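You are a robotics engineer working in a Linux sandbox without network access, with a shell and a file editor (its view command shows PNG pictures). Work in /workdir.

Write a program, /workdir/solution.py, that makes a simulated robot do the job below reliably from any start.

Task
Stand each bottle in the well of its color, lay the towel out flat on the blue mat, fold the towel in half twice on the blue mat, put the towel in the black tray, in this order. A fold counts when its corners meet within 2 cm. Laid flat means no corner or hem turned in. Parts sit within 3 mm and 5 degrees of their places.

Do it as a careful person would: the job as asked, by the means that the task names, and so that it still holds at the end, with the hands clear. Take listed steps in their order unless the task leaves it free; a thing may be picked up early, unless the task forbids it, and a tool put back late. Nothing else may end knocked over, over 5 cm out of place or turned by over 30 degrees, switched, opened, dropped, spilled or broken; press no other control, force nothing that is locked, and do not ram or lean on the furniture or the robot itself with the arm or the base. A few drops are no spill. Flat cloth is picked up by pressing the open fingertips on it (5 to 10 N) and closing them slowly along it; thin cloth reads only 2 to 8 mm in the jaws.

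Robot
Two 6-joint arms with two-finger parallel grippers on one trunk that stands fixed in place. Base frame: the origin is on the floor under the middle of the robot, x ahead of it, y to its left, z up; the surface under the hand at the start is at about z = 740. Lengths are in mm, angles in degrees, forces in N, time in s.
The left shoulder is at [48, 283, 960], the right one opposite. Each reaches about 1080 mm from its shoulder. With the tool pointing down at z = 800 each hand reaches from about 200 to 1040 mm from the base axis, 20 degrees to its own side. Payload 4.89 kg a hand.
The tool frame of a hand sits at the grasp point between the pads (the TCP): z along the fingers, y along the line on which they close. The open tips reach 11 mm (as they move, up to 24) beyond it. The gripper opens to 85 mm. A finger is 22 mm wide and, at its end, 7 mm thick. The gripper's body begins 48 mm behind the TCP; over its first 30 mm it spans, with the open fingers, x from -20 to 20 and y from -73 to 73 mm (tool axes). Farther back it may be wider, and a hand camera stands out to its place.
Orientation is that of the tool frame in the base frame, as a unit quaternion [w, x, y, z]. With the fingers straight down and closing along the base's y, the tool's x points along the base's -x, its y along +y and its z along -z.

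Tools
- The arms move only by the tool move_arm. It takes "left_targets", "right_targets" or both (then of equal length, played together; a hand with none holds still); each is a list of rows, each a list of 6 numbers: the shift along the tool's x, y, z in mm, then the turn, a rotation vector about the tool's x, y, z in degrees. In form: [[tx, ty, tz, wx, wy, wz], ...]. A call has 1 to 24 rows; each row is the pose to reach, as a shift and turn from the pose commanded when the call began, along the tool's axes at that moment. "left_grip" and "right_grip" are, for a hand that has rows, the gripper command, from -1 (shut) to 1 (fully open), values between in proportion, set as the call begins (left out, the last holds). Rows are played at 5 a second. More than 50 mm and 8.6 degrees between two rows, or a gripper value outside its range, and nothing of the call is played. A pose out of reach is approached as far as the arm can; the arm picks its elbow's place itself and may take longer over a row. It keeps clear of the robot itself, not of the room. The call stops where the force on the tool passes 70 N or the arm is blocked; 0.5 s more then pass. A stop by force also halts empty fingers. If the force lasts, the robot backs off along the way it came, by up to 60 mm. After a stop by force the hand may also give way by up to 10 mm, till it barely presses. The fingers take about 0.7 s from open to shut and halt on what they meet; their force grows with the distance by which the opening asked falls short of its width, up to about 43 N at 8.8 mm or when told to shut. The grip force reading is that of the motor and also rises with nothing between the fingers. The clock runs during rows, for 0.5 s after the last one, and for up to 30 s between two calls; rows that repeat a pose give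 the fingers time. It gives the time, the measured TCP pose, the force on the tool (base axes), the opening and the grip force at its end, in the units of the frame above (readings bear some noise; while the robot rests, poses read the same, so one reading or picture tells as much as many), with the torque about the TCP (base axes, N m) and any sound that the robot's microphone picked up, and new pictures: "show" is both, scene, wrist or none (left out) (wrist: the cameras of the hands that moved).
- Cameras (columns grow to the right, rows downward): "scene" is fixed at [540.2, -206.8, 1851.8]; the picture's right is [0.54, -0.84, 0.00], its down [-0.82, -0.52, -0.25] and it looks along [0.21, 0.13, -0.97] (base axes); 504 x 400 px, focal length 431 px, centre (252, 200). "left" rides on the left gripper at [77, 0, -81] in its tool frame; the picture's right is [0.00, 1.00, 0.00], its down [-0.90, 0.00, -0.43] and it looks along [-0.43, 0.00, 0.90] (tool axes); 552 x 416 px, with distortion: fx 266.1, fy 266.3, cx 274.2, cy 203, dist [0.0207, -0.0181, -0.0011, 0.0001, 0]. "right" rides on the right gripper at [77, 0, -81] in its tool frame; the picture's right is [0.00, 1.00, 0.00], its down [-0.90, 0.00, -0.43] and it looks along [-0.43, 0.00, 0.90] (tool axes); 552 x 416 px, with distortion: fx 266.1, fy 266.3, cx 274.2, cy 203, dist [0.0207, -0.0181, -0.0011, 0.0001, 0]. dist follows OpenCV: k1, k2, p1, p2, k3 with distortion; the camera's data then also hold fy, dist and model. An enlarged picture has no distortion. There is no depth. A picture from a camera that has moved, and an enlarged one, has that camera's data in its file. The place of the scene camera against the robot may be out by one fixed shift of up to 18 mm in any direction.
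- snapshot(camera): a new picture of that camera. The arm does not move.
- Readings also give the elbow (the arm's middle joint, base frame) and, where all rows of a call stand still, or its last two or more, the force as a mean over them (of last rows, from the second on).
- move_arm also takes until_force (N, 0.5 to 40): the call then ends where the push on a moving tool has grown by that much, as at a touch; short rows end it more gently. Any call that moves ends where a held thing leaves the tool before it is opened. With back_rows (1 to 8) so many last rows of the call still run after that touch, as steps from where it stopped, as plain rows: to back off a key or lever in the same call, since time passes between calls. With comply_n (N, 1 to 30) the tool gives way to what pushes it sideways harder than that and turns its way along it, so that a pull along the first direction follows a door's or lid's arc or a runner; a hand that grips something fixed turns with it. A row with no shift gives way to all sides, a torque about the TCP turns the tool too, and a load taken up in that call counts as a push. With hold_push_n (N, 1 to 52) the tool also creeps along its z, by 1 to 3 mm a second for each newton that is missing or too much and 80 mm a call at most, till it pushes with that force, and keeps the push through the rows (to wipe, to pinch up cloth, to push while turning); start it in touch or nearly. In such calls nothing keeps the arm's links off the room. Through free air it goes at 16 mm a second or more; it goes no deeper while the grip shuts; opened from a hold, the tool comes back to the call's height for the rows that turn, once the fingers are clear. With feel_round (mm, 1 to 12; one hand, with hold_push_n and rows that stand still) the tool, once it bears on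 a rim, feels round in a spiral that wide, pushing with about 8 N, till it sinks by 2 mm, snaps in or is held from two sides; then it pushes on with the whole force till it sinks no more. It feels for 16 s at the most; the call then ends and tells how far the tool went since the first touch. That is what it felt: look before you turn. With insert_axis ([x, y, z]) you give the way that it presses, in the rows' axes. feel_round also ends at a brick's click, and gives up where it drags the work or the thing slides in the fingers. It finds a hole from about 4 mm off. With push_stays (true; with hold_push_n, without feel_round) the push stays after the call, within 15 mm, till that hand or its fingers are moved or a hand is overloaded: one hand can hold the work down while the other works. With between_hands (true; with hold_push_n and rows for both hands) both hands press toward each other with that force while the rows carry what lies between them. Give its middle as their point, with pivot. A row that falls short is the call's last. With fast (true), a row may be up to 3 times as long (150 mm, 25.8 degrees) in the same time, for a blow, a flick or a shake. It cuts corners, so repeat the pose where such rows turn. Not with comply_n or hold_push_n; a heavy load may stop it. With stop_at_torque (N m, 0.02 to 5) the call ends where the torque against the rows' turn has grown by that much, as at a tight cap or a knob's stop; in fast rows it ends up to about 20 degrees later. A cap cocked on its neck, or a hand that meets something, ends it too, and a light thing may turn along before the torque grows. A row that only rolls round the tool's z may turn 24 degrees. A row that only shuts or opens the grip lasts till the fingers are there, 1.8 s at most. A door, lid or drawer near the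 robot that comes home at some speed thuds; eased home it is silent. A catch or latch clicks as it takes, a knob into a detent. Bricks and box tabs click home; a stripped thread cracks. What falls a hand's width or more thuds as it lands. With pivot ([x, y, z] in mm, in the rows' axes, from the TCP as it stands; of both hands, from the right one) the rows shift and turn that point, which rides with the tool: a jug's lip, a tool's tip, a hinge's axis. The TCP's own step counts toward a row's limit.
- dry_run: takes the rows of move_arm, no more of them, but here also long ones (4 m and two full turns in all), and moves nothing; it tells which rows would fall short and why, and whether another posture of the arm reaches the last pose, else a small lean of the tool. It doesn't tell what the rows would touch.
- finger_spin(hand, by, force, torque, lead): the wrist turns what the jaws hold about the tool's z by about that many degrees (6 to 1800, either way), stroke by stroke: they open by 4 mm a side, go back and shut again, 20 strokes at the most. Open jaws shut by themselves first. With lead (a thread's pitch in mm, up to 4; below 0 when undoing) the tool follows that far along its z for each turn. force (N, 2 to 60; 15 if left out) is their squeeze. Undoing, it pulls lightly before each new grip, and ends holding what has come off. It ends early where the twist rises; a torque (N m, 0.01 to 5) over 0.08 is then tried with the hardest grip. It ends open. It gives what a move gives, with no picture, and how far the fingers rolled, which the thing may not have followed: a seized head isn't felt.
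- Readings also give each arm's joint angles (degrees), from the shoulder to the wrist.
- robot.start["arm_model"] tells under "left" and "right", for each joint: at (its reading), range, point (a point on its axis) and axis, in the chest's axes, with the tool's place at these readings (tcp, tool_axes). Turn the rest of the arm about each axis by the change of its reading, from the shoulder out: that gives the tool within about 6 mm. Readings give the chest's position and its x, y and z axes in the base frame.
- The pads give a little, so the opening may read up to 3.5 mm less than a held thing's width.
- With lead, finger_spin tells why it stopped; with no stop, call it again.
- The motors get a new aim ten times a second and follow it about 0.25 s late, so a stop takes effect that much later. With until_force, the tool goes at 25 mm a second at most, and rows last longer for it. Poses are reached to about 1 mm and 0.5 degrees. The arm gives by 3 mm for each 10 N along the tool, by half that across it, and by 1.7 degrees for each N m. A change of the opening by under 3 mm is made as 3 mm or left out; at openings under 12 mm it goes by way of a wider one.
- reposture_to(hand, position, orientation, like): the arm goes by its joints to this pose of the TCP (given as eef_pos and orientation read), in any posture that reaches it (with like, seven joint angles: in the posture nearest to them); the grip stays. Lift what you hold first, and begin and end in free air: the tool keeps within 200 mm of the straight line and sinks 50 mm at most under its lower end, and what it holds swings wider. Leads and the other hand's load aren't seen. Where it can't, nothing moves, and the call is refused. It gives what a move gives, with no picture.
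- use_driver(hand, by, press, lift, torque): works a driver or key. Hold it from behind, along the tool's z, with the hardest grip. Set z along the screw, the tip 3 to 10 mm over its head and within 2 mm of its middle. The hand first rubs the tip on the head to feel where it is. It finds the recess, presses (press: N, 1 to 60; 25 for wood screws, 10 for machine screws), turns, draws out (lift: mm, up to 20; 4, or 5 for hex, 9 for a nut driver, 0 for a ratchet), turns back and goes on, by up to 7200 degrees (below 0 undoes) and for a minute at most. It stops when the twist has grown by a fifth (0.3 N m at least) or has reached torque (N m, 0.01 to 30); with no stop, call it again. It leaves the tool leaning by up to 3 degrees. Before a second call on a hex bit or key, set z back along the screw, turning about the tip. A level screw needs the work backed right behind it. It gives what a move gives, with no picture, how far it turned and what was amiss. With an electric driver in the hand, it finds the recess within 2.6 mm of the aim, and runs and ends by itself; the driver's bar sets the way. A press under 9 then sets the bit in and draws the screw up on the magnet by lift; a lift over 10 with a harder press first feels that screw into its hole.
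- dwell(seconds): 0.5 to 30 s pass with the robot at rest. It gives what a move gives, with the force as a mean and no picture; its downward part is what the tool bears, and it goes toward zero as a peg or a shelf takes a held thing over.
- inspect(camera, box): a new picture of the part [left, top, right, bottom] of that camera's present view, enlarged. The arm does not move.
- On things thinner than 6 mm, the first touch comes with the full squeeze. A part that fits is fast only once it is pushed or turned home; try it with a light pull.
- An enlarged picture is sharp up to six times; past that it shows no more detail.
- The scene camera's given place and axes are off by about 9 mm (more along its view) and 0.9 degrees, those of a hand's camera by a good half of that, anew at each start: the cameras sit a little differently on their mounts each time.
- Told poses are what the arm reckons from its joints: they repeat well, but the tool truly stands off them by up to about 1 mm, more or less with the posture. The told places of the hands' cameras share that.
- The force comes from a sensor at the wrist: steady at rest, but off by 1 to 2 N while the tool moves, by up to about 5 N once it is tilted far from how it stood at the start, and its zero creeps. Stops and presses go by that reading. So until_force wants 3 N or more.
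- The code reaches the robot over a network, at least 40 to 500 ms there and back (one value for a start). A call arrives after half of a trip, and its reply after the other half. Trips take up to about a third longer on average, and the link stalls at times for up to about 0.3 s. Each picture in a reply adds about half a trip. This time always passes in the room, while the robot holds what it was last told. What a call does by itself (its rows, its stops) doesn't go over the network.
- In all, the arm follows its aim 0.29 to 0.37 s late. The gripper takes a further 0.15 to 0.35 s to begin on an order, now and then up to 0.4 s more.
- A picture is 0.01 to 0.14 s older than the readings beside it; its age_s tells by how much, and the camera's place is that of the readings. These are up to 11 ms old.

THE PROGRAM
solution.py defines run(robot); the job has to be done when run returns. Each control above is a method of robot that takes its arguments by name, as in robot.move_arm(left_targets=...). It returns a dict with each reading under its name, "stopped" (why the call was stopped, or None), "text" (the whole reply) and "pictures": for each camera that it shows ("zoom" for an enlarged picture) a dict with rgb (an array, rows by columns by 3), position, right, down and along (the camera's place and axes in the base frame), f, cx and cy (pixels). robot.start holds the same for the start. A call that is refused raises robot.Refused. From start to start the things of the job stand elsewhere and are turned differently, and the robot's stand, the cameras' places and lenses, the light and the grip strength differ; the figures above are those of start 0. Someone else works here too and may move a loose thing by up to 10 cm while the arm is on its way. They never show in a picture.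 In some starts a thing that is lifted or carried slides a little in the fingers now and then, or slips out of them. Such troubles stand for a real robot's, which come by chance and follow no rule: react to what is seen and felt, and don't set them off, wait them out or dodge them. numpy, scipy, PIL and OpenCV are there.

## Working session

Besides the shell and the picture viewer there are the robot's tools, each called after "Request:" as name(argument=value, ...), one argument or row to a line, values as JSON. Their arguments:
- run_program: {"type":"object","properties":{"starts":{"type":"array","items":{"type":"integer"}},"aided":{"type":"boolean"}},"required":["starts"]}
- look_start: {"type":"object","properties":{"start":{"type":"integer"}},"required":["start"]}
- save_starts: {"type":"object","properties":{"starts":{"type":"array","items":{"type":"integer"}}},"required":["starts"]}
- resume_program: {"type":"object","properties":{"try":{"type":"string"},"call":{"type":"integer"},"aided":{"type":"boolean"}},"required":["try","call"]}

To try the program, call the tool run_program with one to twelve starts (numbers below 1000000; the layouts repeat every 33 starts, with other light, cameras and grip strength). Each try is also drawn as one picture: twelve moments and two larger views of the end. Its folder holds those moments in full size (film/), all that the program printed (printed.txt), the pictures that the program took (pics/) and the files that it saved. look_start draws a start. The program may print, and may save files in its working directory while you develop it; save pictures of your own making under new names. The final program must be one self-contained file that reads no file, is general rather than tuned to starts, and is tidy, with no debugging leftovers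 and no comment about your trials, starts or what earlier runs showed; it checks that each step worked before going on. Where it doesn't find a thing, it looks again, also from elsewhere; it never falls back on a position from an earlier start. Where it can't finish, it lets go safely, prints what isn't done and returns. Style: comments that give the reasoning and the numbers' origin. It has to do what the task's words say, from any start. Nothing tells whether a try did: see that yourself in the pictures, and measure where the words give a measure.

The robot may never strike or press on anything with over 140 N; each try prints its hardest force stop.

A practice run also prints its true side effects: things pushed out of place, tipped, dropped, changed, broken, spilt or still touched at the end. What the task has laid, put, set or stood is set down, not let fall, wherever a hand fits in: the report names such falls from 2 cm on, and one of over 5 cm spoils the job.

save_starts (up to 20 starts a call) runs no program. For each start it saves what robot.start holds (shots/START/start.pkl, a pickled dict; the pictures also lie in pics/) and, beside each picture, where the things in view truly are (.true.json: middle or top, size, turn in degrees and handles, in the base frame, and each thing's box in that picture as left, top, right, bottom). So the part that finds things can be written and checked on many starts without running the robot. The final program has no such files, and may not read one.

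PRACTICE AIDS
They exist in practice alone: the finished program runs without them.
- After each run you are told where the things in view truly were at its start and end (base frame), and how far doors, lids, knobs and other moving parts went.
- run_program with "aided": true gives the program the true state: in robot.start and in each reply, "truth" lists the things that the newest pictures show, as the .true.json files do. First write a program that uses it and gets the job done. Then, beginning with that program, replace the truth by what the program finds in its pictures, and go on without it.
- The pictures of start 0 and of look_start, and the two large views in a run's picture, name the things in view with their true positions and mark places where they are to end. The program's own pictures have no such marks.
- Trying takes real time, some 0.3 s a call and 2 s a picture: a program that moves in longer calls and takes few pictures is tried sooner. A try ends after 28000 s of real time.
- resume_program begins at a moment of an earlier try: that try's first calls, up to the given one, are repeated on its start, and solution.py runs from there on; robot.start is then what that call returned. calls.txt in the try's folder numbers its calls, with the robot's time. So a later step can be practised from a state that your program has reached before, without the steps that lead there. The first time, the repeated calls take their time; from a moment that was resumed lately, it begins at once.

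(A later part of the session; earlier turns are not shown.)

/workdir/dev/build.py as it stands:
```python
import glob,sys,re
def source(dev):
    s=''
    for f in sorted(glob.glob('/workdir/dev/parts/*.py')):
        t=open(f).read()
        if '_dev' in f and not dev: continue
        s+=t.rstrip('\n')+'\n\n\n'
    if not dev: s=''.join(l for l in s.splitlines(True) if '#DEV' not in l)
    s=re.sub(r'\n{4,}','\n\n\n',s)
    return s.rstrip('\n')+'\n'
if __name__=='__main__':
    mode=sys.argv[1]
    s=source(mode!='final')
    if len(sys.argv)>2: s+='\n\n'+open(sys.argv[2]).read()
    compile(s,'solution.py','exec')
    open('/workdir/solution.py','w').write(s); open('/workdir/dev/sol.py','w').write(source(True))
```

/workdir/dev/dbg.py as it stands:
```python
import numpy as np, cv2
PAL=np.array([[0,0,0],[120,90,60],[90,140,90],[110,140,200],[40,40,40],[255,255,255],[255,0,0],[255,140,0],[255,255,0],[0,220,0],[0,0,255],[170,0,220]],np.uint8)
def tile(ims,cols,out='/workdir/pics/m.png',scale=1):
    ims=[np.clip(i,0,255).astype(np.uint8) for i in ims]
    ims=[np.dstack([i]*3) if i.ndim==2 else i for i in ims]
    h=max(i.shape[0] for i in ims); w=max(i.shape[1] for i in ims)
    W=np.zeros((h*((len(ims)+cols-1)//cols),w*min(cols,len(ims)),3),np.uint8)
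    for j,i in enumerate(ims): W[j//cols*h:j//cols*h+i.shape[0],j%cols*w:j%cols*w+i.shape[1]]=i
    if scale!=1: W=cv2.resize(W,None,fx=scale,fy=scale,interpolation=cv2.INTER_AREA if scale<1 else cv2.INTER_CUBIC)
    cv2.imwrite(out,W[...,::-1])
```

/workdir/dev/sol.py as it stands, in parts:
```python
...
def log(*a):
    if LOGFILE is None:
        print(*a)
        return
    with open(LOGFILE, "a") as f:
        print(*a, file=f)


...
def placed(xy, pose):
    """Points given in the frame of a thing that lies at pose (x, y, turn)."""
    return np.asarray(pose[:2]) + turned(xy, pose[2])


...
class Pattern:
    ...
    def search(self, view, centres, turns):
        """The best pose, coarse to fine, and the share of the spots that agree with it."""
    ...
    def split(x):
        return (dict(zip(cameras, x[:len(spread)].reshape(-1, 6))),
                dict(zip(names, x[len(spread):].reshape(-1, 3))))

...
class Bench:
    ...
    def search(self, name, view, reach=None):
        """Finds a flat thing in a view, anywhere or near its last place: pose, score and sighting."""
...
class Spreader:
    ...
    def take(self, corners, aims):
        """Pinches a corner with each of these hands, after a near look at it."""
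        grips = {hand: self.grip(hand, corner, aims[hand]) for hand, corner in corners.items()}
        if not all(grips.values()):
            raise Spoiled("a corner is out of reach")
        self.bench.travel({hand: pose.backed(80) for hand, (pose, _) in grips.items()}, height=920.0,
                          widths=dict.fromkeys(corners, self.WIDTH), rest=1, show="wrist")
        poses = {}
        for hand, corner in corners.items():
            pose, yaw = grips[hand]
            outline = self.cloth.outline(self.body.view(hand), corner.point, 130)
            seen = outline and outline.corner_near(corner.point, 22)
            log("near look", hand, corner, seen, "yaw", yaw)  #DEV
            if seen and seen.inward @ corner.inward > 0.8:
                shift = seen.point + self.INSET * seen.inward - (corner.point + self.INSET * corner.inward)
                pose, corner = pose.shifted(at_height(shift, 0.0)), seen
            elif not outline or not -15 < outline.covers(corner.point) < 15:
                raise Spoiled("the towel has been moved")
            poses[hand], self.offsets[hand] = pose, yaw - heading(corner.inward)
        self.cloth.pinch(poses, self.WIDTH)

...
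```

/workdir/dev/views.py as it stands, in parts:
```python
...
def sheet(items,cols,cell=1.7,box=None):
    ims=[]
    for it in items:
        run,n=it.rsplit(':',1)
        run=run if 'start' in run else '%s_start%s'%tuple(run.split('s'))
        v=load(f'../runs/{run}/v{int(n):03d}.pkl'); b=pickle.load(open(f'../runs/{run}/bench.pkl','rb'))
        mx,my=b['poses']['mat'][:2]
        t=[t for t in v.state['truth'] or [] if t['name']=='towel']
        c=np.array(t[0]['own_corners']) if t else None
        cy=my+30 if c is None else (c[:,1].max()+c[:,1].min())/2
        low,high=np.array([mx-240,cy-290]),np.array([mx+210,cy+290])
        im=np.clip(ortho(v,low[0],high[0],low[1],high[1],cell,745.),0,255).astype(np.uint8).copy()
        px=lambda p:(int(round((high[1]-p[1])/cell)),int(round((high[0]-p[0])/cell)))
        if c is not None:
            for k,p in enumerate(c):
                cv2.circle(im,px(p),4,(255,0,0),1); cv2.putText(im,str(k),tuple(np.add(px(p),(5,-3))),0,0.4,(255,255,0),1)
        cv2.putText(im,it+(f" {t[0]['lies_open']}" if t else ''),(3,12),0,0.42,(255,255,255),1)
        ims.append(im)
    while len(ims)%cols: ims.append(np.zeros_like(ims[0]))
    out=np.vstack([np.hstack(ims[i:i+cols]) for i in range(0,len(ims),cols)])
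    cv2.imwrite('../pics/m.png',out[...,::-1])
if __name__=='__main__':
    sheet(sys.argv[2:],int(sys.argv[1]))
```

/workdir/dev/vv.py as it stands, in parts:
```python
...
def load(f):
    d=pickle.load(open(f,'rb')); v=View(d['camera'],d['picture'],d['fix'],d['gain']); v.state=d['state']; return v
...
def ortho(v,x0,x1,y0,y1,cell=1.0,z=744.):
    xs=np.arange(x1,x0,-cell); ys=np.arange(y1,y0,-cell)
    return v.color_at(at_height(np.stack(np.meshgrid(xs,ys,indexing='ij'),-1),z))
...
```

View /workdir/pics/m.png

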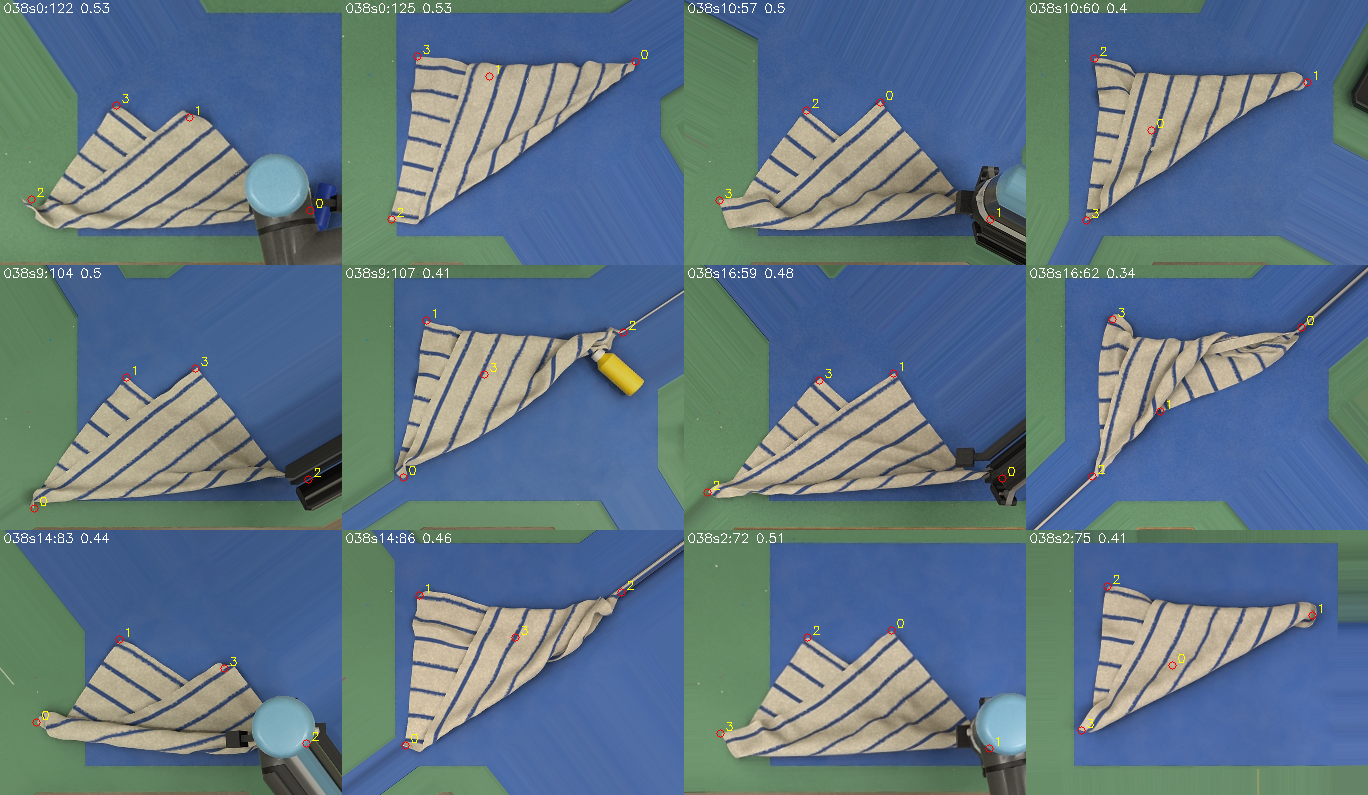

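```bash
cd /workdir/runs; for s in 3 7 9 10 19 15 18 14; do grep -B2 -E 'SPOILED stopped' 038_start$s/log.txt | grep -v SPOILED | grep -v '^--' | sed -E 's/\[.stopped.*//; s/ T\[[^]]*\]//g; s/ e\[[^]]*\]//g' | cut -c1-260 | sed "s/^/s$s /"; done; ls 038_start10 | grep -v pkl; cat 038_start10/printed.txt
```

```text
s3   [#245 588.2s/1431] L[896.5 169.1 767.5] F[-1.   0.3  7.6] w4.3 lev-0.16 R[ 912.9 -174.7  767.6] F[0.7 0.9 8. ] w3.2 lev-0.02 {'hold_push_n': 8.0, 'left_grip': -1.0, 'right_grip': -1.0} 
s3   [#246 589.4s/1435] L[895.9 168.6 840.5] F[-0.2  0.   0.8] w2.5 R[ 910.8 -175.4  839.8] F[0.1 0.1 0.1] w0.0  
s3   [#314 752.4s/2115] L[666.7 148.3 767.8] F[ 0.  -2.2  6.8] w0.0 lev0.10 R[ 678.5 -175.3  768.1] F[1.4 0.2 7.9] w3.2 lev-0.28 {'hold_push_n': 8.0, 'left_grip': -1.0, 'right_grip': -1.0} 
s3   [#315 753.5s/2123] L[666.6 149.2 832.8] F[ 0.1 -0.1 -0.1] w0.0 R[ 677.8 -175.5  832.5] F[ 0.9  0.3 -0.6] w3.2  
s7   [#244 604.5s/1593] L[675.5 209.2 767.5] F[ 2.3 -0.7  6.6] w3.6 lev0.00 R[ 668.3 -117.6  767.6] F[ 0.  -0.6  8.3] w0.0 lev-0.29 {'hold_push_n': 8.0, 'left_grip': -1.0, 'right_grip': -1.0} 
s7   [#245 605.7s/1598] L[674.7 209.  833.5] F[ 0.1 -0.4  0.2] w3.3 R[ 668.3 -117.7  833.6] F[ 0.5 -1.1  0.3] w0.0  
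s9   [#201 587.7s/1184] L[927.8 154.9 768.9] F[ 3.6 -7.1  7.3] w3.5 lev-1.18 R[ 930.4 -189.6  767.6] F[-1.9  0.3  8.7] w0.0 lev0.21 {'hold_push_n': 8.0, 'left_grip': -1.0, 'right_grip': -1.0} 
s9   [#202 589.3s/1190] L[928.9 160.1 832.6] F[-0.2 -0.4 -1.2] w3.5 R[ 929.3 -189.7  832.3] F[-0.3  0.9 -0.3] w0.0  
s9   [#319 893.9s/2657] L[808.2 137.7 768.4] F[-0.4 -1.2  8. ] w0.9 lev0.31 R[ 768.7 -173.1  767.7] F[-1.7  0.9  7.8] w4.9 lev0.22 {'hold_push_n': 8.0, 'left_grip': -1.0, 'right_grip': -1.0} 
s9   [#320 895.5s/2664] L[809.  137.6 867.1] F[-0.2 -1.  -1.2] w0.0 R[ 768.3 -173.3  866.7] F[ 0.   1.4 -1. ] w3.2  
s10   [#139 345.4s/676] L[671.5 160.9 767.6] F[-1.3  0.7  7.9] w2.7 lev0.25 R[ 670.8 -183.2  766.9] F[-1.4  0.   7.2] w4.1 lev0.00 {'hold_push_n': 8.0, 'left_grip': -1.0, 'right_grip': -1.0} 
s10   [#140 346.4s/680] L[671.  161.7 826.5] F[ 0.4 -0.8 -0.1] w0.0 R[ 671.  -183.3  826.5] F[ 0.  -0.1  0.1] w2.4  
s10   [#288 698.2s/1925] L[674.5 151.5 767.6] F[-0.5 -4.   6.6] w4.8 lev0.02 R[ 693.  -167.3  767. ] F[-1.  -0.7  9.4] w4.1 lev0.04 {'hold_push_n': 8.0, 'left_grip': -1.0, 'right_grip': -1.0} 
s10   [#289 699.5s/1935] L[674.6 151.9 840.1] F[ 0.5 -1.4 -1.1] w2.7 R[ 692.6 -167.3  840.4] F[-0.4  0.4 -0.3] w0.0  
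s19   [#196 494.7s/1134] L[665.6 257.5 767.8] F[-3.1  0.   8.9] w1.5 lev-0.05 R[661.9 -88.6 767.6] F[0.4 1.2 9.1] w3.2 lev0.05 {'hold_push_n': 8.0, 'left_grip': -1.0, 'right_grip': -1.0} 
s19   [#197 497.0s/1146] L[734.8 266.3 983.1] F[-0.8  0.3 -0.8] w0.0 R[734.6 -64.7 982.1] F[0.4 0.4 0.8] w2.7  
s19   [#213 533.5s/1251] L[729.  101.7 769. ] F[-2.6  0.6  8.6] w0.0 lev-0.12 {'hold_push_n': 8.0, 'left_grip': -1.0} 
s19   [#214 534.5s/1255] L[729.5 101.9 866.3] F[-0.4  0.5 -0.6] w0.0  
s15   [#245 733.5s/1585] L[818.1  39.6 767.4] F[0.5 0.3 8.3] w2.4 lev-0.12 {'hold_push_n': 8.0, 'left_grip': -1.0} 
s15   [#246 734.8s/1589] L[818.   40.9 832.3] F[ 0.3  0.8 -0.7] w0.9 R[ 665.8 -255.8  852. ] F[-0.2  0.6  0.3] w3.5  
s18   [#247 703.5s/1898] L[861.9 262.  767.6] F[ 1.1 -1.2  7.6] w0.0 lev0.30 {'hold_push_n': 8.0, 'left_grip': -1.0} 
s18   [#248 705.0s/1904] L[861.7 262.2 874.7] F[0.4 0.1 1.1] w0.0  
s18   [#294 817.0s/2439] L[812.1 102.7 768.6] F[-2.6 -1.   8. ] w0.0 lev-0.16 {'hold_push_n': 8.0, 'left_grip': -1.0} 
s18   [#295 818.5s/2447] L[811.8 102.6 875.5] F[ 0.3 -0.4 -0.3] w0.0  
s14   [#124 376.2s/641] L[763.4 275.6 766.3] F[ 0.8 -0.7  7.5] w12.2 lev0.29 {'hold_push_n': 8.0, 'left_grip': -1.0} 
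s14   [#125 378.6s/654] L[ 764.9  249.7 1007.3] F[ 0.   0.6 -1.3] w0.0  
calls.txt
film
film.png
log.txt
pics
printed.txt
solution.py
dev stop
```

```bash
cd /workdir/dev; cat > pinches.py <<'EOF'
# all corner pinches of some runs: near view with the fingers' footprints, final width and whether it slipped at once
import sys,re
from vv import *
def pinches(run):
    L=open(f'../runs/{run}/log.txt').read().split('\n'); out=[]
    for i,l in enumerate(L):
        if l.startswith('near look'):
            hand=l.split()[2]; H=hand[0].upper(); yaw=float(l.split('yaw')[-1])
            n=int([x for x in L[max(0,i-3):i] if x.strip().startswith('view') and hand in x][-1].split()[1])
            rest=[]
            for x in L[i+1:]:
                if x.startswith('  [#'): 
                    rest.append(x)
                    if 'hold_push_n' not in x and len(rest)>1: break
                if x.startswith('SPOILED'): break
            if len(rest)<4: continue
            g=lambda x:(np.array(re.search(H+r'\[([^\]]*)\]',x)[1].split(),float),float(re.search(H+r'\[.*? w([\d.]+)',x)[1]))
            p,_=g(rest[1]); w=g(rest[-2])[1]; w2=g(rest[-1])[1]
            out.append(dict(run=run,n=n,hand=hand,yaw=yaw,p=p,w=w,w2=w2,slip='held thing' in rest[-1] and hand+' hand' in rest[-1],call=re.search(r'#(\d+)',rest[1])[1],ws=[g(r)[1] for r in rest[1:]]))
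    return out
def picture(d,R=75,cell=0.75):
    v=load(f"../runs/{d['run']}/v{d['n']:03d}.pkl"); p=d['p']
    im=np.clip(ortho(v,p[0]-R,p[0]+R,p[1]-R,p[1]+R,cell,745.),0,255).astype(np.uint8).copy()
    px=lambda q:(int(round((p[1]+R-q[1])/cell)),int(round((p[0]+R-q[0])/cell)))
    for s in(-1,1):
        q=placed(np.array([[-11,27.5*s],[11,27.5*s],[11,34.5*s],[-11,34.5*s]]),(p[0],p[1],d['yaw']))
        cv2.polylines(im,[np.array([px(x) for x in q])],True,(255,0,0),1)
    cv2.putText(im,f"{d['run'][9:]}#{d['call']}{d['hand'][0]} w{d['w']}>{d['w2']}"+(' SLIP' if d['slip'] else ''),(2,11),0,0.38,(255,255,0),1)
    return im
if __name__=='__main__':
    P=[d for r in sorted(glob.glob('../runs/'+sys.argv[1]+'_start*')) for d in pinches(r.split('/')[-1])]
    print(len(P),'pinches; slips',sum(d['slip'] for d in P))
    print(np.histogram([d['w'] for d in P],[-1,0.1,1,2,3,4,5,7,10,30]))
    bad=[d for d in P if d['slip'] or d['w']<1.6]
    good=[d for d in P if not d['slip'] and d['w']>2.5][::12]
    tile([picture(d) for d in (bad+good)[:28]],7)
EOF
python3 pinches.py 038
```

```text
180 pinches; slips 13
(array([ 7,  1,  3, 44, 47, 47, 21,  4,  6]), array([-1. ,  0.1,  1. ,  2. ,  3. ,  4. ,  5. ,  7. , 10. , 30. ]))
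```

View /workdir/pics/m.png

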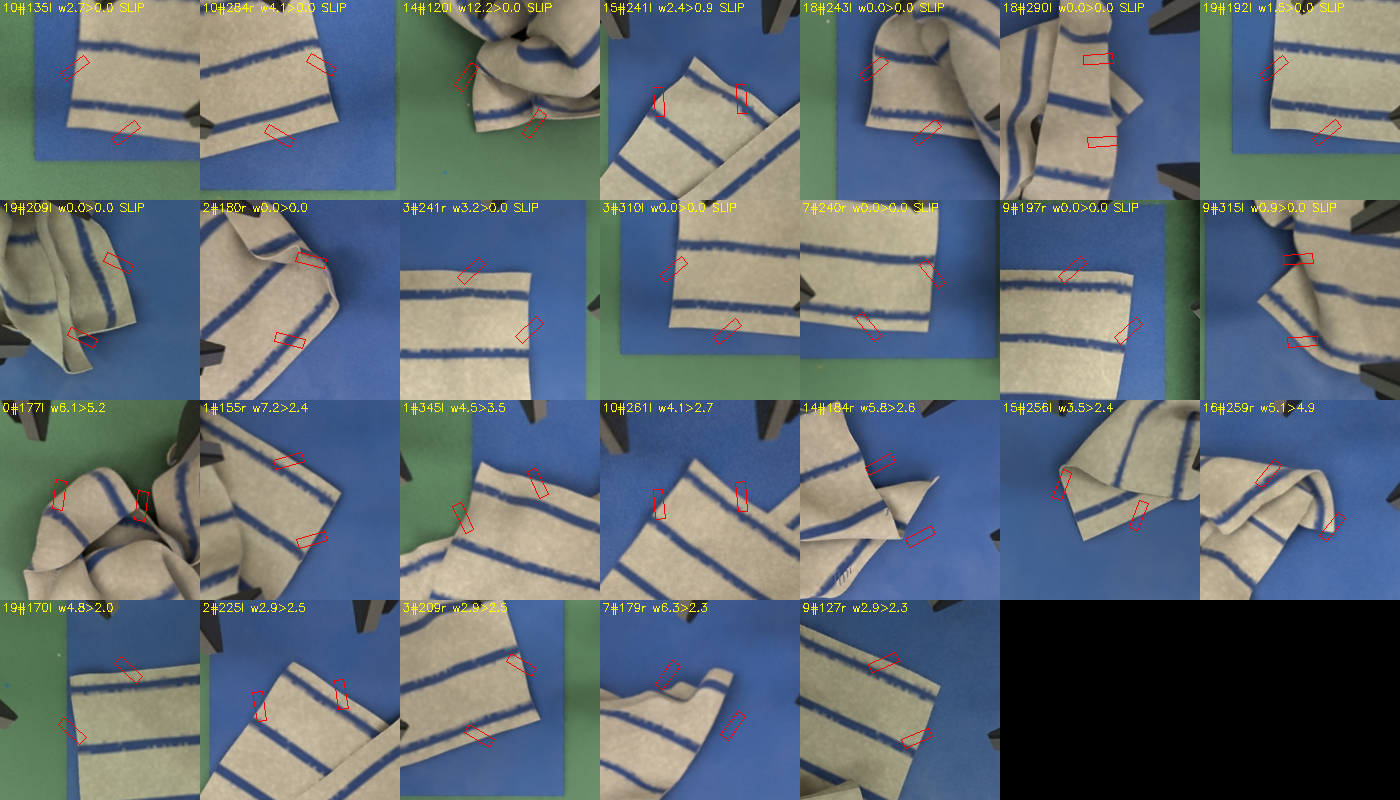

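```bash
cd /workdir/dev; python3 views.py 4 038s1:58 038s1:62 038s2:81 038s2:85 038s2:93 038s3:63 038s3:69 038s3:82 038s7:62 038s7:66 038s9:94 038s10:47 038s10:75 038s19:47 038s19:51 038s19:57
```

```text
(no output)
```

View /workdir/pics/m.png

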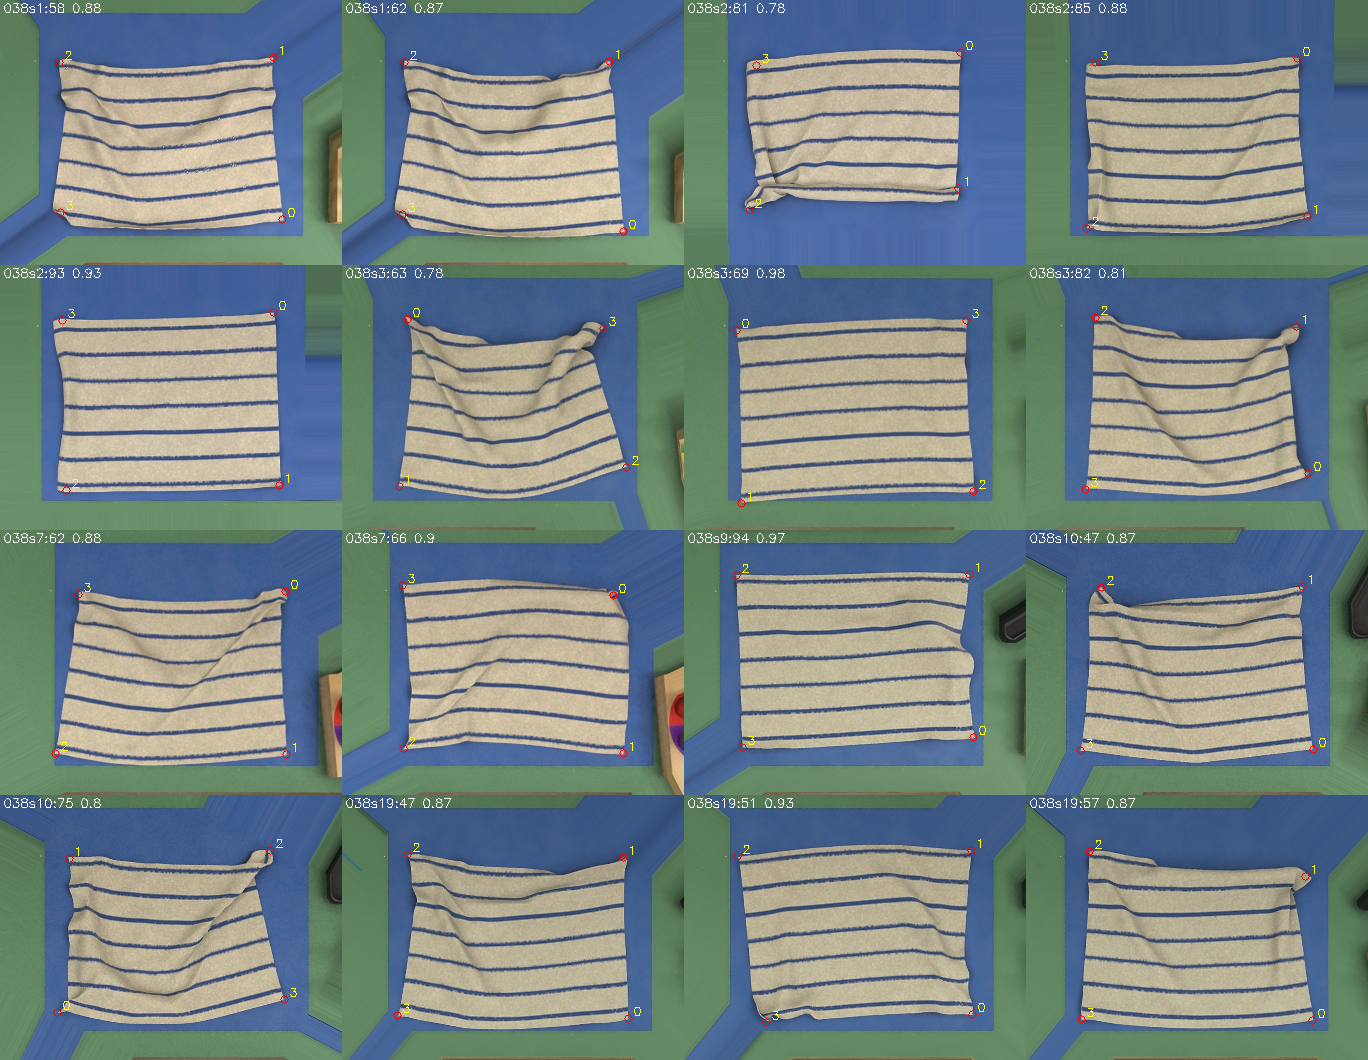

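```bash
cd /workdir/dev; python3 views.py 5 038s18:41 038s18:44 038s18:45 038s18:48 038s18:52 038s18:55 038s18:56 038s18:59 038s18:63 038s18:66 038s16:41 038s16:44 038s16:62 038s16:65 038s16:71 038s14:42 038s14:57 038s14:68 038s14:74 038s14:89; python3 - <<'EOF'
import cv2
im=cv2.imread('/workdir/pics/m.png'); cv2.imwrite('/workdir/pics/m.png',cv2.resize(im,None,fx=0.85,fy=0.85,interpolation=cv2.INTER_AREA))
EOF
```

```text
(no output)
```

View /workdir/pics/m.png

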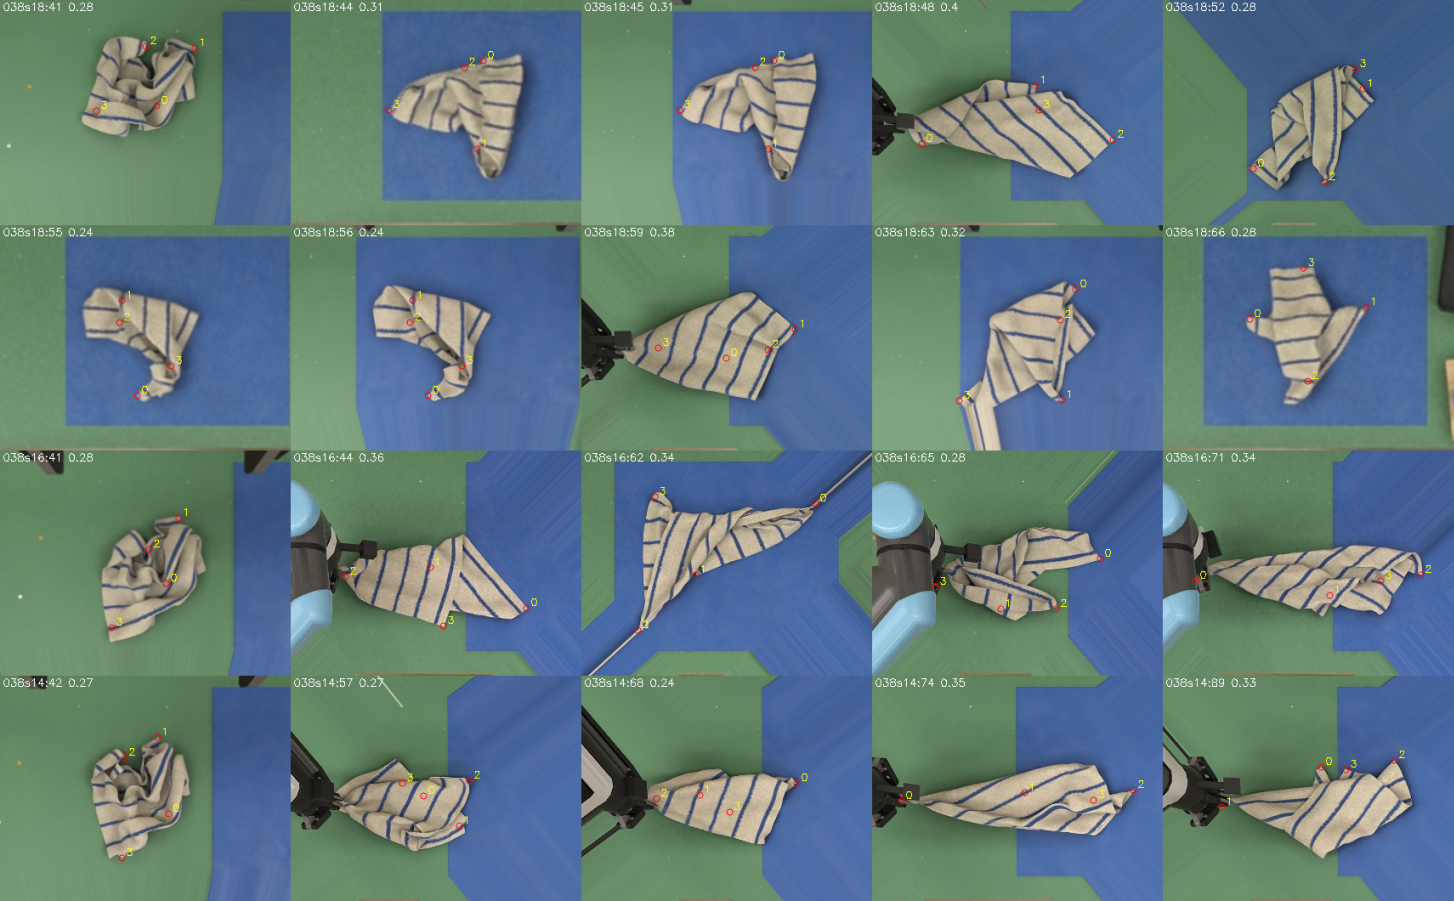

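```bash
cd /workdir/runs; short() { sed -E 's/ T\[[^]]*\]//g; s/ e\[[^]]*\]//g; s/; the commanded.*//; s/ lev[-0-9.]+//g' | cut -c1-${1:-200}; }; grep -E '^  \[#(10[0-9]|11[01]|15[89]|16[0-4]|21[1-6]) ' 038_start18/log.txt | short; sed -n '104,110p' 038_start18/calls.txt | cut -c1-200
```

```text
  [#100 287.2s/395] L[927.3 416.1 762.6] F[ 2.4 -1.8 10.4] w41.5 {'hold_push_n': 8.0, 'left_grip': -0.03} 
  [#101 288.9s/399] L[927.2 415.8 764.3] F[ 1.7 -2.2  9.1] w28.0 {'hold_push_n': 8.0, 'left_grip': -0.35} 
  [#102 290.6s/405] L[926.9 416.  765.3] F[ 2.3 -0.4  7.9] w13.2 {'hold_push_n': 8.0, 'left_grip': -0.68} 
  [#103 296.6s/427] L[926.9 416.2 765.3] F[ 0.8 -1.6  7.9] w3.2 {'hold_push_n': 8.0, 'left_grip': -1.0} 
  [#104 302.3s/452] L[ 766.6   28.1 1210.9] F[0.3 0.9 0.4] w3.2  
  [#105 308.0s/477] L[772.2 497.3 801.1] F[ 0.  -0.6  0.4] w3.2  
  [#106 309.1s/480] L[772.3 504.7 799.9] F[ 0.1 -1.   0.4] w3.2  
  [#108 315.4s/504] L[855.5 126.1 981. ] F[ 0.2 -0.4  0.5] w3.2  
  [#109 318.3s/515] L[695.5 125.1 792.2] F[ 0.8 -0.5  0.5] w3.2  
  [#110 320.0s/520] L[695.4 125.  792.2] F[ 0.7 -0.5  0.6] w44.8 {'left_grip': 0.06} 
  [#111 322.1s/525] L[695.  124.7 872.1] F[ 0.6 -0.2  0.5] w44.8  
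  [#158 449.8s/940] L[ 764.6   27.  1210. ] F[0.3 0.4 0.8] w2.5  
  [#159 455.5s/967] L[771.1 495.3 799.9] F[ 0.1 -1.   0.2] w2.5  
  [#160 456.6s/971] L[771.3 503.  798.5] F[-0.1 -0.8  0.6] w2.5  
  [#162 462.9s/1001] L[854.9 126.3 982.8] F[ 0.2 -0.1  1.1] w2.5  
  [#163 465.8s/1015] L[695.6 124.9 791.5] F[ 0.8 -0.5  0.5] w2.5  
  [#164 467.8s/1022] L[695.6 125.1 791.4] F[ 0.3 -0.1  0.5] w44.5 {'left_grip': 0.06} 
  [#211 602.7s/1497] L[ 775.9  239.  1168. ] F[ 0.6 -0.1  0.2] w4.5  
  [#212 606.4s/1510] L[ 763.    29.2 1210.6] F[1.2 1.2 0.8] w4.5  
  [#213 612.2s/1533] L[772.  497.8 801.7] F[ 0.5 -0.2  0.1] w4.5  
  [#214 613.3s/1536] L[771.6 505.6 800.6] F[ 0.6 -0.3  0.6] w4.5  
  [#216 619.6s/1561] L[854.9 125.9 983.3] F[1.1 0.4 1. ] w4.5  
104 302.3 s move_arm
105 308.0 s move_arm
106 309.1 s move_arm
107 309.4 s snapshot
108 315.4 s move_arm
109 318.3 s move_arm
110 320.0 s move_arm
```

```bash
cd /workdir/dev; python3 - <<'EOF'
from vv import *
ims=[]
for r,n in (('18',43),('18',54),('1',51),('19',40),('14',58),('14',43)):
    v=load(f'../runs/038_start{r}/v{n:03d}.pkl'); im=v.rgb.copy(); ims.append(im)
tile(ims,3,scale=0.9)
EOF
grep -A1 -E 'near look' ../runs/038_start14/log.txt | head -4 | cut -c1-330
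```

```text
near look left Corner(point=array([733.8, 225.5]), inward=array([0.5, 0.9]), hem=array([-0.4,  0.9]), angle=np.float64(106.48187182307159), score=0.4827114953974982) None yaw 61.44452229658259
SPOILED the towel has been moved
--
near look left Corner(point=array([733.2, 225.4]), inward=array([0.5, 0.9]), hem=array([-0.4,  0.9]), angle=np.float64(105.61426612152518), score=0.4842586154111373) None yaw 60.44447267183926
```

View /workdir/pics/m.png

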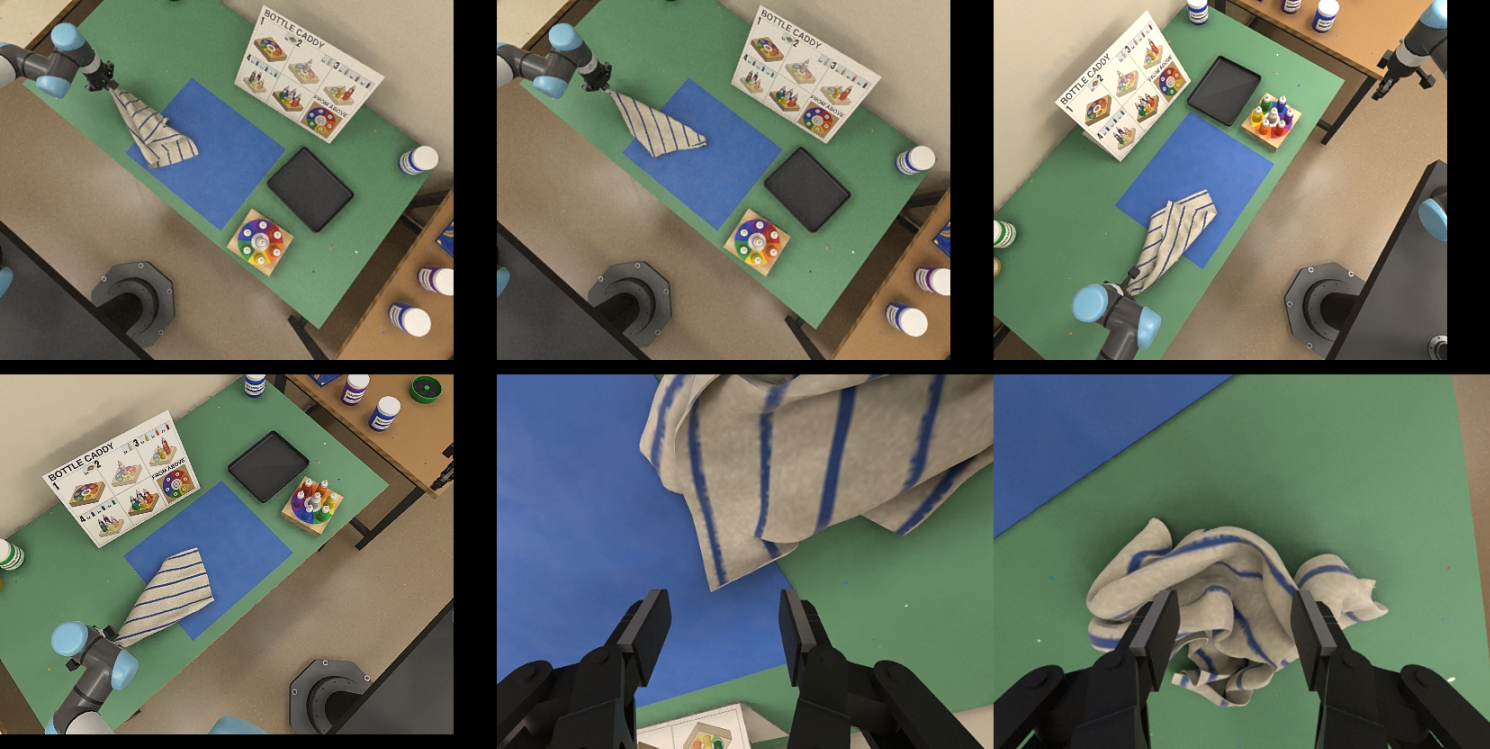

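```bash
cd /workdir/dev; python3 views.py 4 038s15:81 038s15:84 038s7:83 038s7:86; cd ../runs;  short() { sed -E 's/ T\[[^]]*\]//g; s/ e\[[^]]*\]//g; s/; the commanded.*//; s/ lev[-0-9.]+//g' | cut -c1-${1:-200}; }; grep -E '^  \[#(19[2-9]|20[0-5]) ' 038_start15/log.txt | short;  grep -E '^  \[#(32[5-9]|33[0-9]) |^T #3[34]' 038_start7/log.txt | short 260| head -20
```

```text
  [#192 584.8s/1079] R[ 866.6 -110.3  858.2] F[ 0.5 -0.2  0.4] w60.1 L[ 607.1 -102.7  855.6] F[1.  0.4 0.5] w60.5 {'left_grip': 0.41, 'right_grip': 0.41} 
  [#193 587.7s/1083] R[ 909.8 -112.4  767.9] F[-0.3  0.   0.5] w60.1 L[ 645.3 -105.5  767.4] F[0.9 0.6 0.6] w60.5  
  [#194 590.0s/1089] R[ 911.5 -111.9  765.9] F[-4.6 -0.9  7.1] w60.7 L[ 647.5 -105.7  764.5] F[-3.3  1.9  7.7] w60.5 {'hold_push_n': 8.0} 
  [#195 591.8s/1094] R[ 912.  -112.2  768.3] F[-2.1 -0.5  8.9] w47.5 L[ 648.  -105.7  767. ] F[-0.4  1.9 10.3] w47.3 {'hold_push_n': 8.0, 'right_grip': 0.13, 'left_grip': 0.13} 
  [#196 594.3s/1103] R[ 912.7 -111.   769.3] F[0.  0.8 9.6] w36.7 L[ 648.4 -105.6  767.9] F[1.4 0.9 8.9] w37.2 {'hold_push_n': 8.0, 'right_grip': -0.15, 'left_grip': -0.15} 
  [#197 596.9s/1111] R[ 912.3 -111.8  770.6] F[ 1.4 -1.1  9.8] w22.9 L[ 648.  -105.6  769.4] F[ 2.2  0.  10.2] w22.4 {'hold_push_n': 8.0, 'right_grip': -0.44, 'left_grip': -0.44} 
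  [#198 599.3s/1120] R[ 911.8 -111.8  770.9] F[ 2.  -0.1  8. ] w12.8 L[ 647.6 -105.5  769.5] F[3.  0.5 9. ] w11.2 {'hold_push_n': 8.0, 'right_grip': -0.72, 'left_grip': -0.72} 
  [#199 605.2s/1143] R[ 911.3 -110.8  770.9] F[-0.2  1.5  9.3] w6.4 L[ 647.9 -104.7  769.7] F[ 3.1  1.7 10.7] w4.0 {'hold_push_n': 8.0, 'right_grip': -1.0, 'left_grip': -1.0} 
  [#201 609.9s/1164] L[ 648.5 -200.4  973.2] F[ 1.1  0.4 -0.5] w2.9 R[ 913.  -198.9  974.9] F[-0.1  0.7 -0.9] w2.0  
  [#203 616.0s/1194] L[646.8  35.  776. ] F[ 1.  -1.2  1. ] w2.9 R[910.8  33.5 775. ] F[-0.9 -3.5  3.7] w2.4  
  [#205 619.2s/1206] L[646.7  35.  775.7] F[ 0.4 -0.3  0. ] w26.0 R[910.3  32.7 774.4] F[-0.6  0.1 -0.3] w26.4 {'left_grip': -0.39, 'right_grip': -0.39} 
  [#325 789.4s/2454] L[862.9  41.7 855.5] F[ 0.5 -0.4  0.9] w60.4 R[604.2  44.9 858.1] F[-0.7 -1.5  1.6] w60.4 {'left_grip': 0.41, 'right_grip': 0.41} 
  [#326 791.9s/2459] L[904.1  42.4 767.7] F[ 0.1 -0.7  1.1] w60.4 R[642.3  46.1 766.9] F[-1.1 -1.8  0.9] w60.4  
  [#327 793.4s/2465] L[906.5  42.  764.5] F[-3.8 -0.7  7.3] w61.1 R[643.5  45.8 764.9] F[-3.2 -1.9  5.6] w60.7 {'hold_push_n': 8.0} 
  [#328 796.1s/2477] L[907.4  42.5 767.2] F[0.9 0.  9.1] w46.9 R[644.3  45.6 767.5] F[-0.1 -2.6  8.4] w46.9 {'hold_push_n': 8.0, 'left_grip': 0.13, 'right_grip': 0.13} 
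  [#329 798.6s/2489] L[907.7  42.2 767. ] F[ 2.5 -0.9  6.3] w46.5 R[644.1  45.8 768.5] F[ 0.9 -1.8 10.1] w36.0 {'hold_push_n': 8.0, 'left_grip': -0.15, 'right_grip': -0.15} 
  [#330 801.0s/2501] L[907.3  41.7 769.7] F[ 1.2 -0.3  9.5] w22.1 R[643.4  46.1 769.6] F[ 1.5 -1.8  8.8] w21.1 {'hold_push_n': 8.0, 'left_grip': -0.44, 'right_grip': -0.44} 
  [#331 803.2s/2512] L[907.1  41.9 770.3] F[ 2.2 -2.   9.2] w11.2 R[643.4  46.5 769.9] F[0.7 0.3 8. ] w11.2 {'hold_push_n': 8.0, 'left_grip': -0.72, 'right_grip': -0.72} 
  [#332 808.9s/2545] L[907.3  42.6 770.9] F[2.9 1.5 9. ] w4.0 R[643.5  46.3 769.8] F[ 1.9 -1.   9.7] w2.6 {'hold_push_n': 8.0, 'left_grip': -1.0, 'right_grip': -1.0} 
T #333 pinched [[940, 205, 743], [642, 213, 743], [631, -111, 746], [930, -124, 743]] 0.84 759.0 d01 298 d23 299 d03 329 d12 324 max 443
  [#334 813.1s/2577] L[910.  -48.8 973.3] F[ 0.6 -0.7  0.5] w3.6 R[648.4 -49.8 975.2] F[ 0.3 -2.1  0.2] w2.6  
T #335 hanging [[936, -44, 779], [646, -23, 784], [640, -69, 790], [932, -46, 781]] 0.08 963.0 d01 291 d23 293 d03 5 d12 47 max 297
  [#336 818.7s/2616] L[910.2 184.8 775.3] F[-1.  -0.9  0.8] w3.6 R[648.  185.5 775.7] F[ 0.2 -2.2  0.7] w2.6  
T #337 down [[936, 20, 745], [639, 21, 743], [638, 26, 753], [936, 19, 746]] 0.44 765.0 d01 297 d23 298 d03 1 d12 11 max 298
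  [#338 820.5s/2627] L[910.3 184.7 775.3] F[ 0.3 -0.3  1. ] w25.7 R[648.  185.4 775.8] F[-0.5 -1.9  0.3] w25.7 {'left_grip': -0.39, 'right_grip': -0.39} 
  [#339 822.5s/2634] L[875.9 184.7 846.9] F[ 0.8 -1.   1.1] w25.7 R[612.5 184.7 847.8] F[-0.8 -1.7  0.6] w25.7  
T #342 look [[936, 20, 744], [639, 21, 743], [639, 26, 753], [936, 19, 746]] 0.46 760.0 d01 297 d23 297 d03 2 d12 11 max 297 v86 area 0.453 open 1.00 [789.  109.6  -0.4] [299.9 183.9] [(937, 19, 1.0), (940, 200, 0.8), (646, 202, 1.0), (638, 23, 1.0)]
```

View /workdir/pics/m.png

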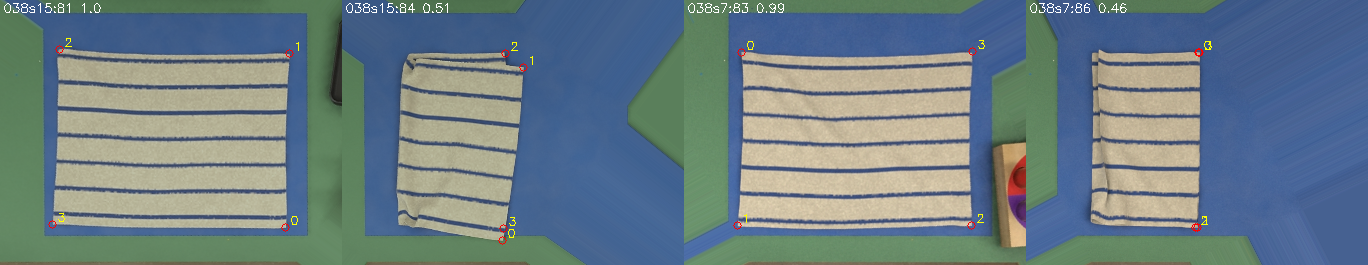

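```bash
cd /workdir/runs;  short() { sed -E 's/ T\[[^]]*\]//g; s/ e\[[^]]*\]//g; s/; the commanded.*//; s/ lev[-0-9.]+//g' | cut -c1-${1:-200}; }; sed -n '/^T #284/,/^T #299/p' 038_start19/log.txt | short 170 | grep -v view; cd ../dev; python3 - <<'EOF'
import pickle,numpy as np
for s in range(20):
    d=pickle.load(open(f'../shots/{s}/start.pkl','rb')); p=d['pictures']['scene']; print(s,np.round(p['position']).astype(int),round(p['f']),end=' | ')
EOF
```

```text
T #284 look [[808, 155, 765], [829, 279, 743], [825, 261, 743], [772, 509, 808]] 0.29 808.0 d01 128 d23 262 d03 358 d12 18 max 358 v76 area 0.564 open 0.79 [760.8 467.4  
  [#285 697.5s/1899] R[815.9 149.1 841.3] F[ 0.4 -0.2  1. ] w55.6 {'right_grip': 0.29} 
near look right Corner(point=array([818.6, 158.5]), inward=array([0.1, 1. ]), hem=array([-0.9,  0.5]), angle=np.float64(131.59760465868362), score=0.10773484316329876) No
SPOILED the towel has been moved
  [#286 703.0s/1940] L[ 870.2  126.  1000. ] F[-0.4  0.2  0. ] w2.0  
  [#287 704.9s/1953] L[ 870.4  126.2 1000.3] F[1.5 1.3 0.4] w44.0 {'left_grip': 0.06} 
  [#288 706.8s/1963] L[ 858.6  130.1 1079.2] F[ 0.  -0.3 -0.5] w44.9  
  [#289 707.9s/1970] L[ 858.8  130.1 1079.3] F[-0.7  0.  -0.5] w44.9 R[814.1 146.7 892.4] F[ 0.3 -0.5  0.5] w55.6  
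  [#292 709.2s/1981] R[814.1 146.8 892.2] F[ 0.2 -0.7  0.4] w55.6  
  [#293 711.0s/1992] L[ 858.7  130.1 1079.4] F[-0.4 -0.2 -0.5] w84.8 {'left_grip': 1.0} 
  [#294 712.1s/1997] R[814.1 146.8 892.2] F[ 0.5 -0.7  0.3] w55.6  
  [#295 713.3s/2005] L[ 858.7  130.1 1079.4] F[-0.3 -0.1 -0.3] w84.8 {'left_grip': 1.0} 
  [#296 714.4s/2011] R[814.1 146.8 892.2] F[ 0.4 -0.8  0.2] w55.6  
  [#297 718.7s/2035] L[ 824.4  464.6 1060.7] F[-0.3 -0.4 -0.1] w84.8 {'left_grip': 1.0} 
  [#298 722.1s/2053] L[ 470.2  519.3 1001. ] F[ 0.  -0.3  0.2] w84.8  
  [#299 726.6s/2090] R[ 824.7 -296.2 1059. ] F[0.3 0.7 0.3] w85.2 {'right_grip': 1.0} 
T #299 look [[796, -319, 793], [810, -329, 767], [927, -350, 745], [849, -442, 764]] 0.19 829.0 d01 31 d23 122 d03 137 d12 121 max 143 v79 area 0.888 open 0.49 [807.7 185
0 [ 540 -207 1852] 431 | 1 [ 577  197 1820] 349 | 2 [ 561  -40 1858] 427 | 3 [ 579 -222 1856] 388 | 4 [ 567  219 1813] 346 | 5 [ 606 -101 1863] 436 | 6 [ 576  190 1840] 404 | 7 [ 582  326 1808] 355 | 8 [ 605   64 1853] 448 | 9 [ 556  268 1812] 413 | 10 [ 595   94 1846] 411 | 11 [ 535  243 1813] 365 | 12 [ 440  -92 1813] 430 | 13 [ 552  234 1808] 352 | 14 [ 591 -270 1841] 319 | 15 [ 549 -480 1814] 362 | 16 [ 541  142 1806] 391 | 17 [ 630 -280 1825] 331 | 18 [ 623 -145 1834] 347 | 19 [ 495  266 1822] 374 | 
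```

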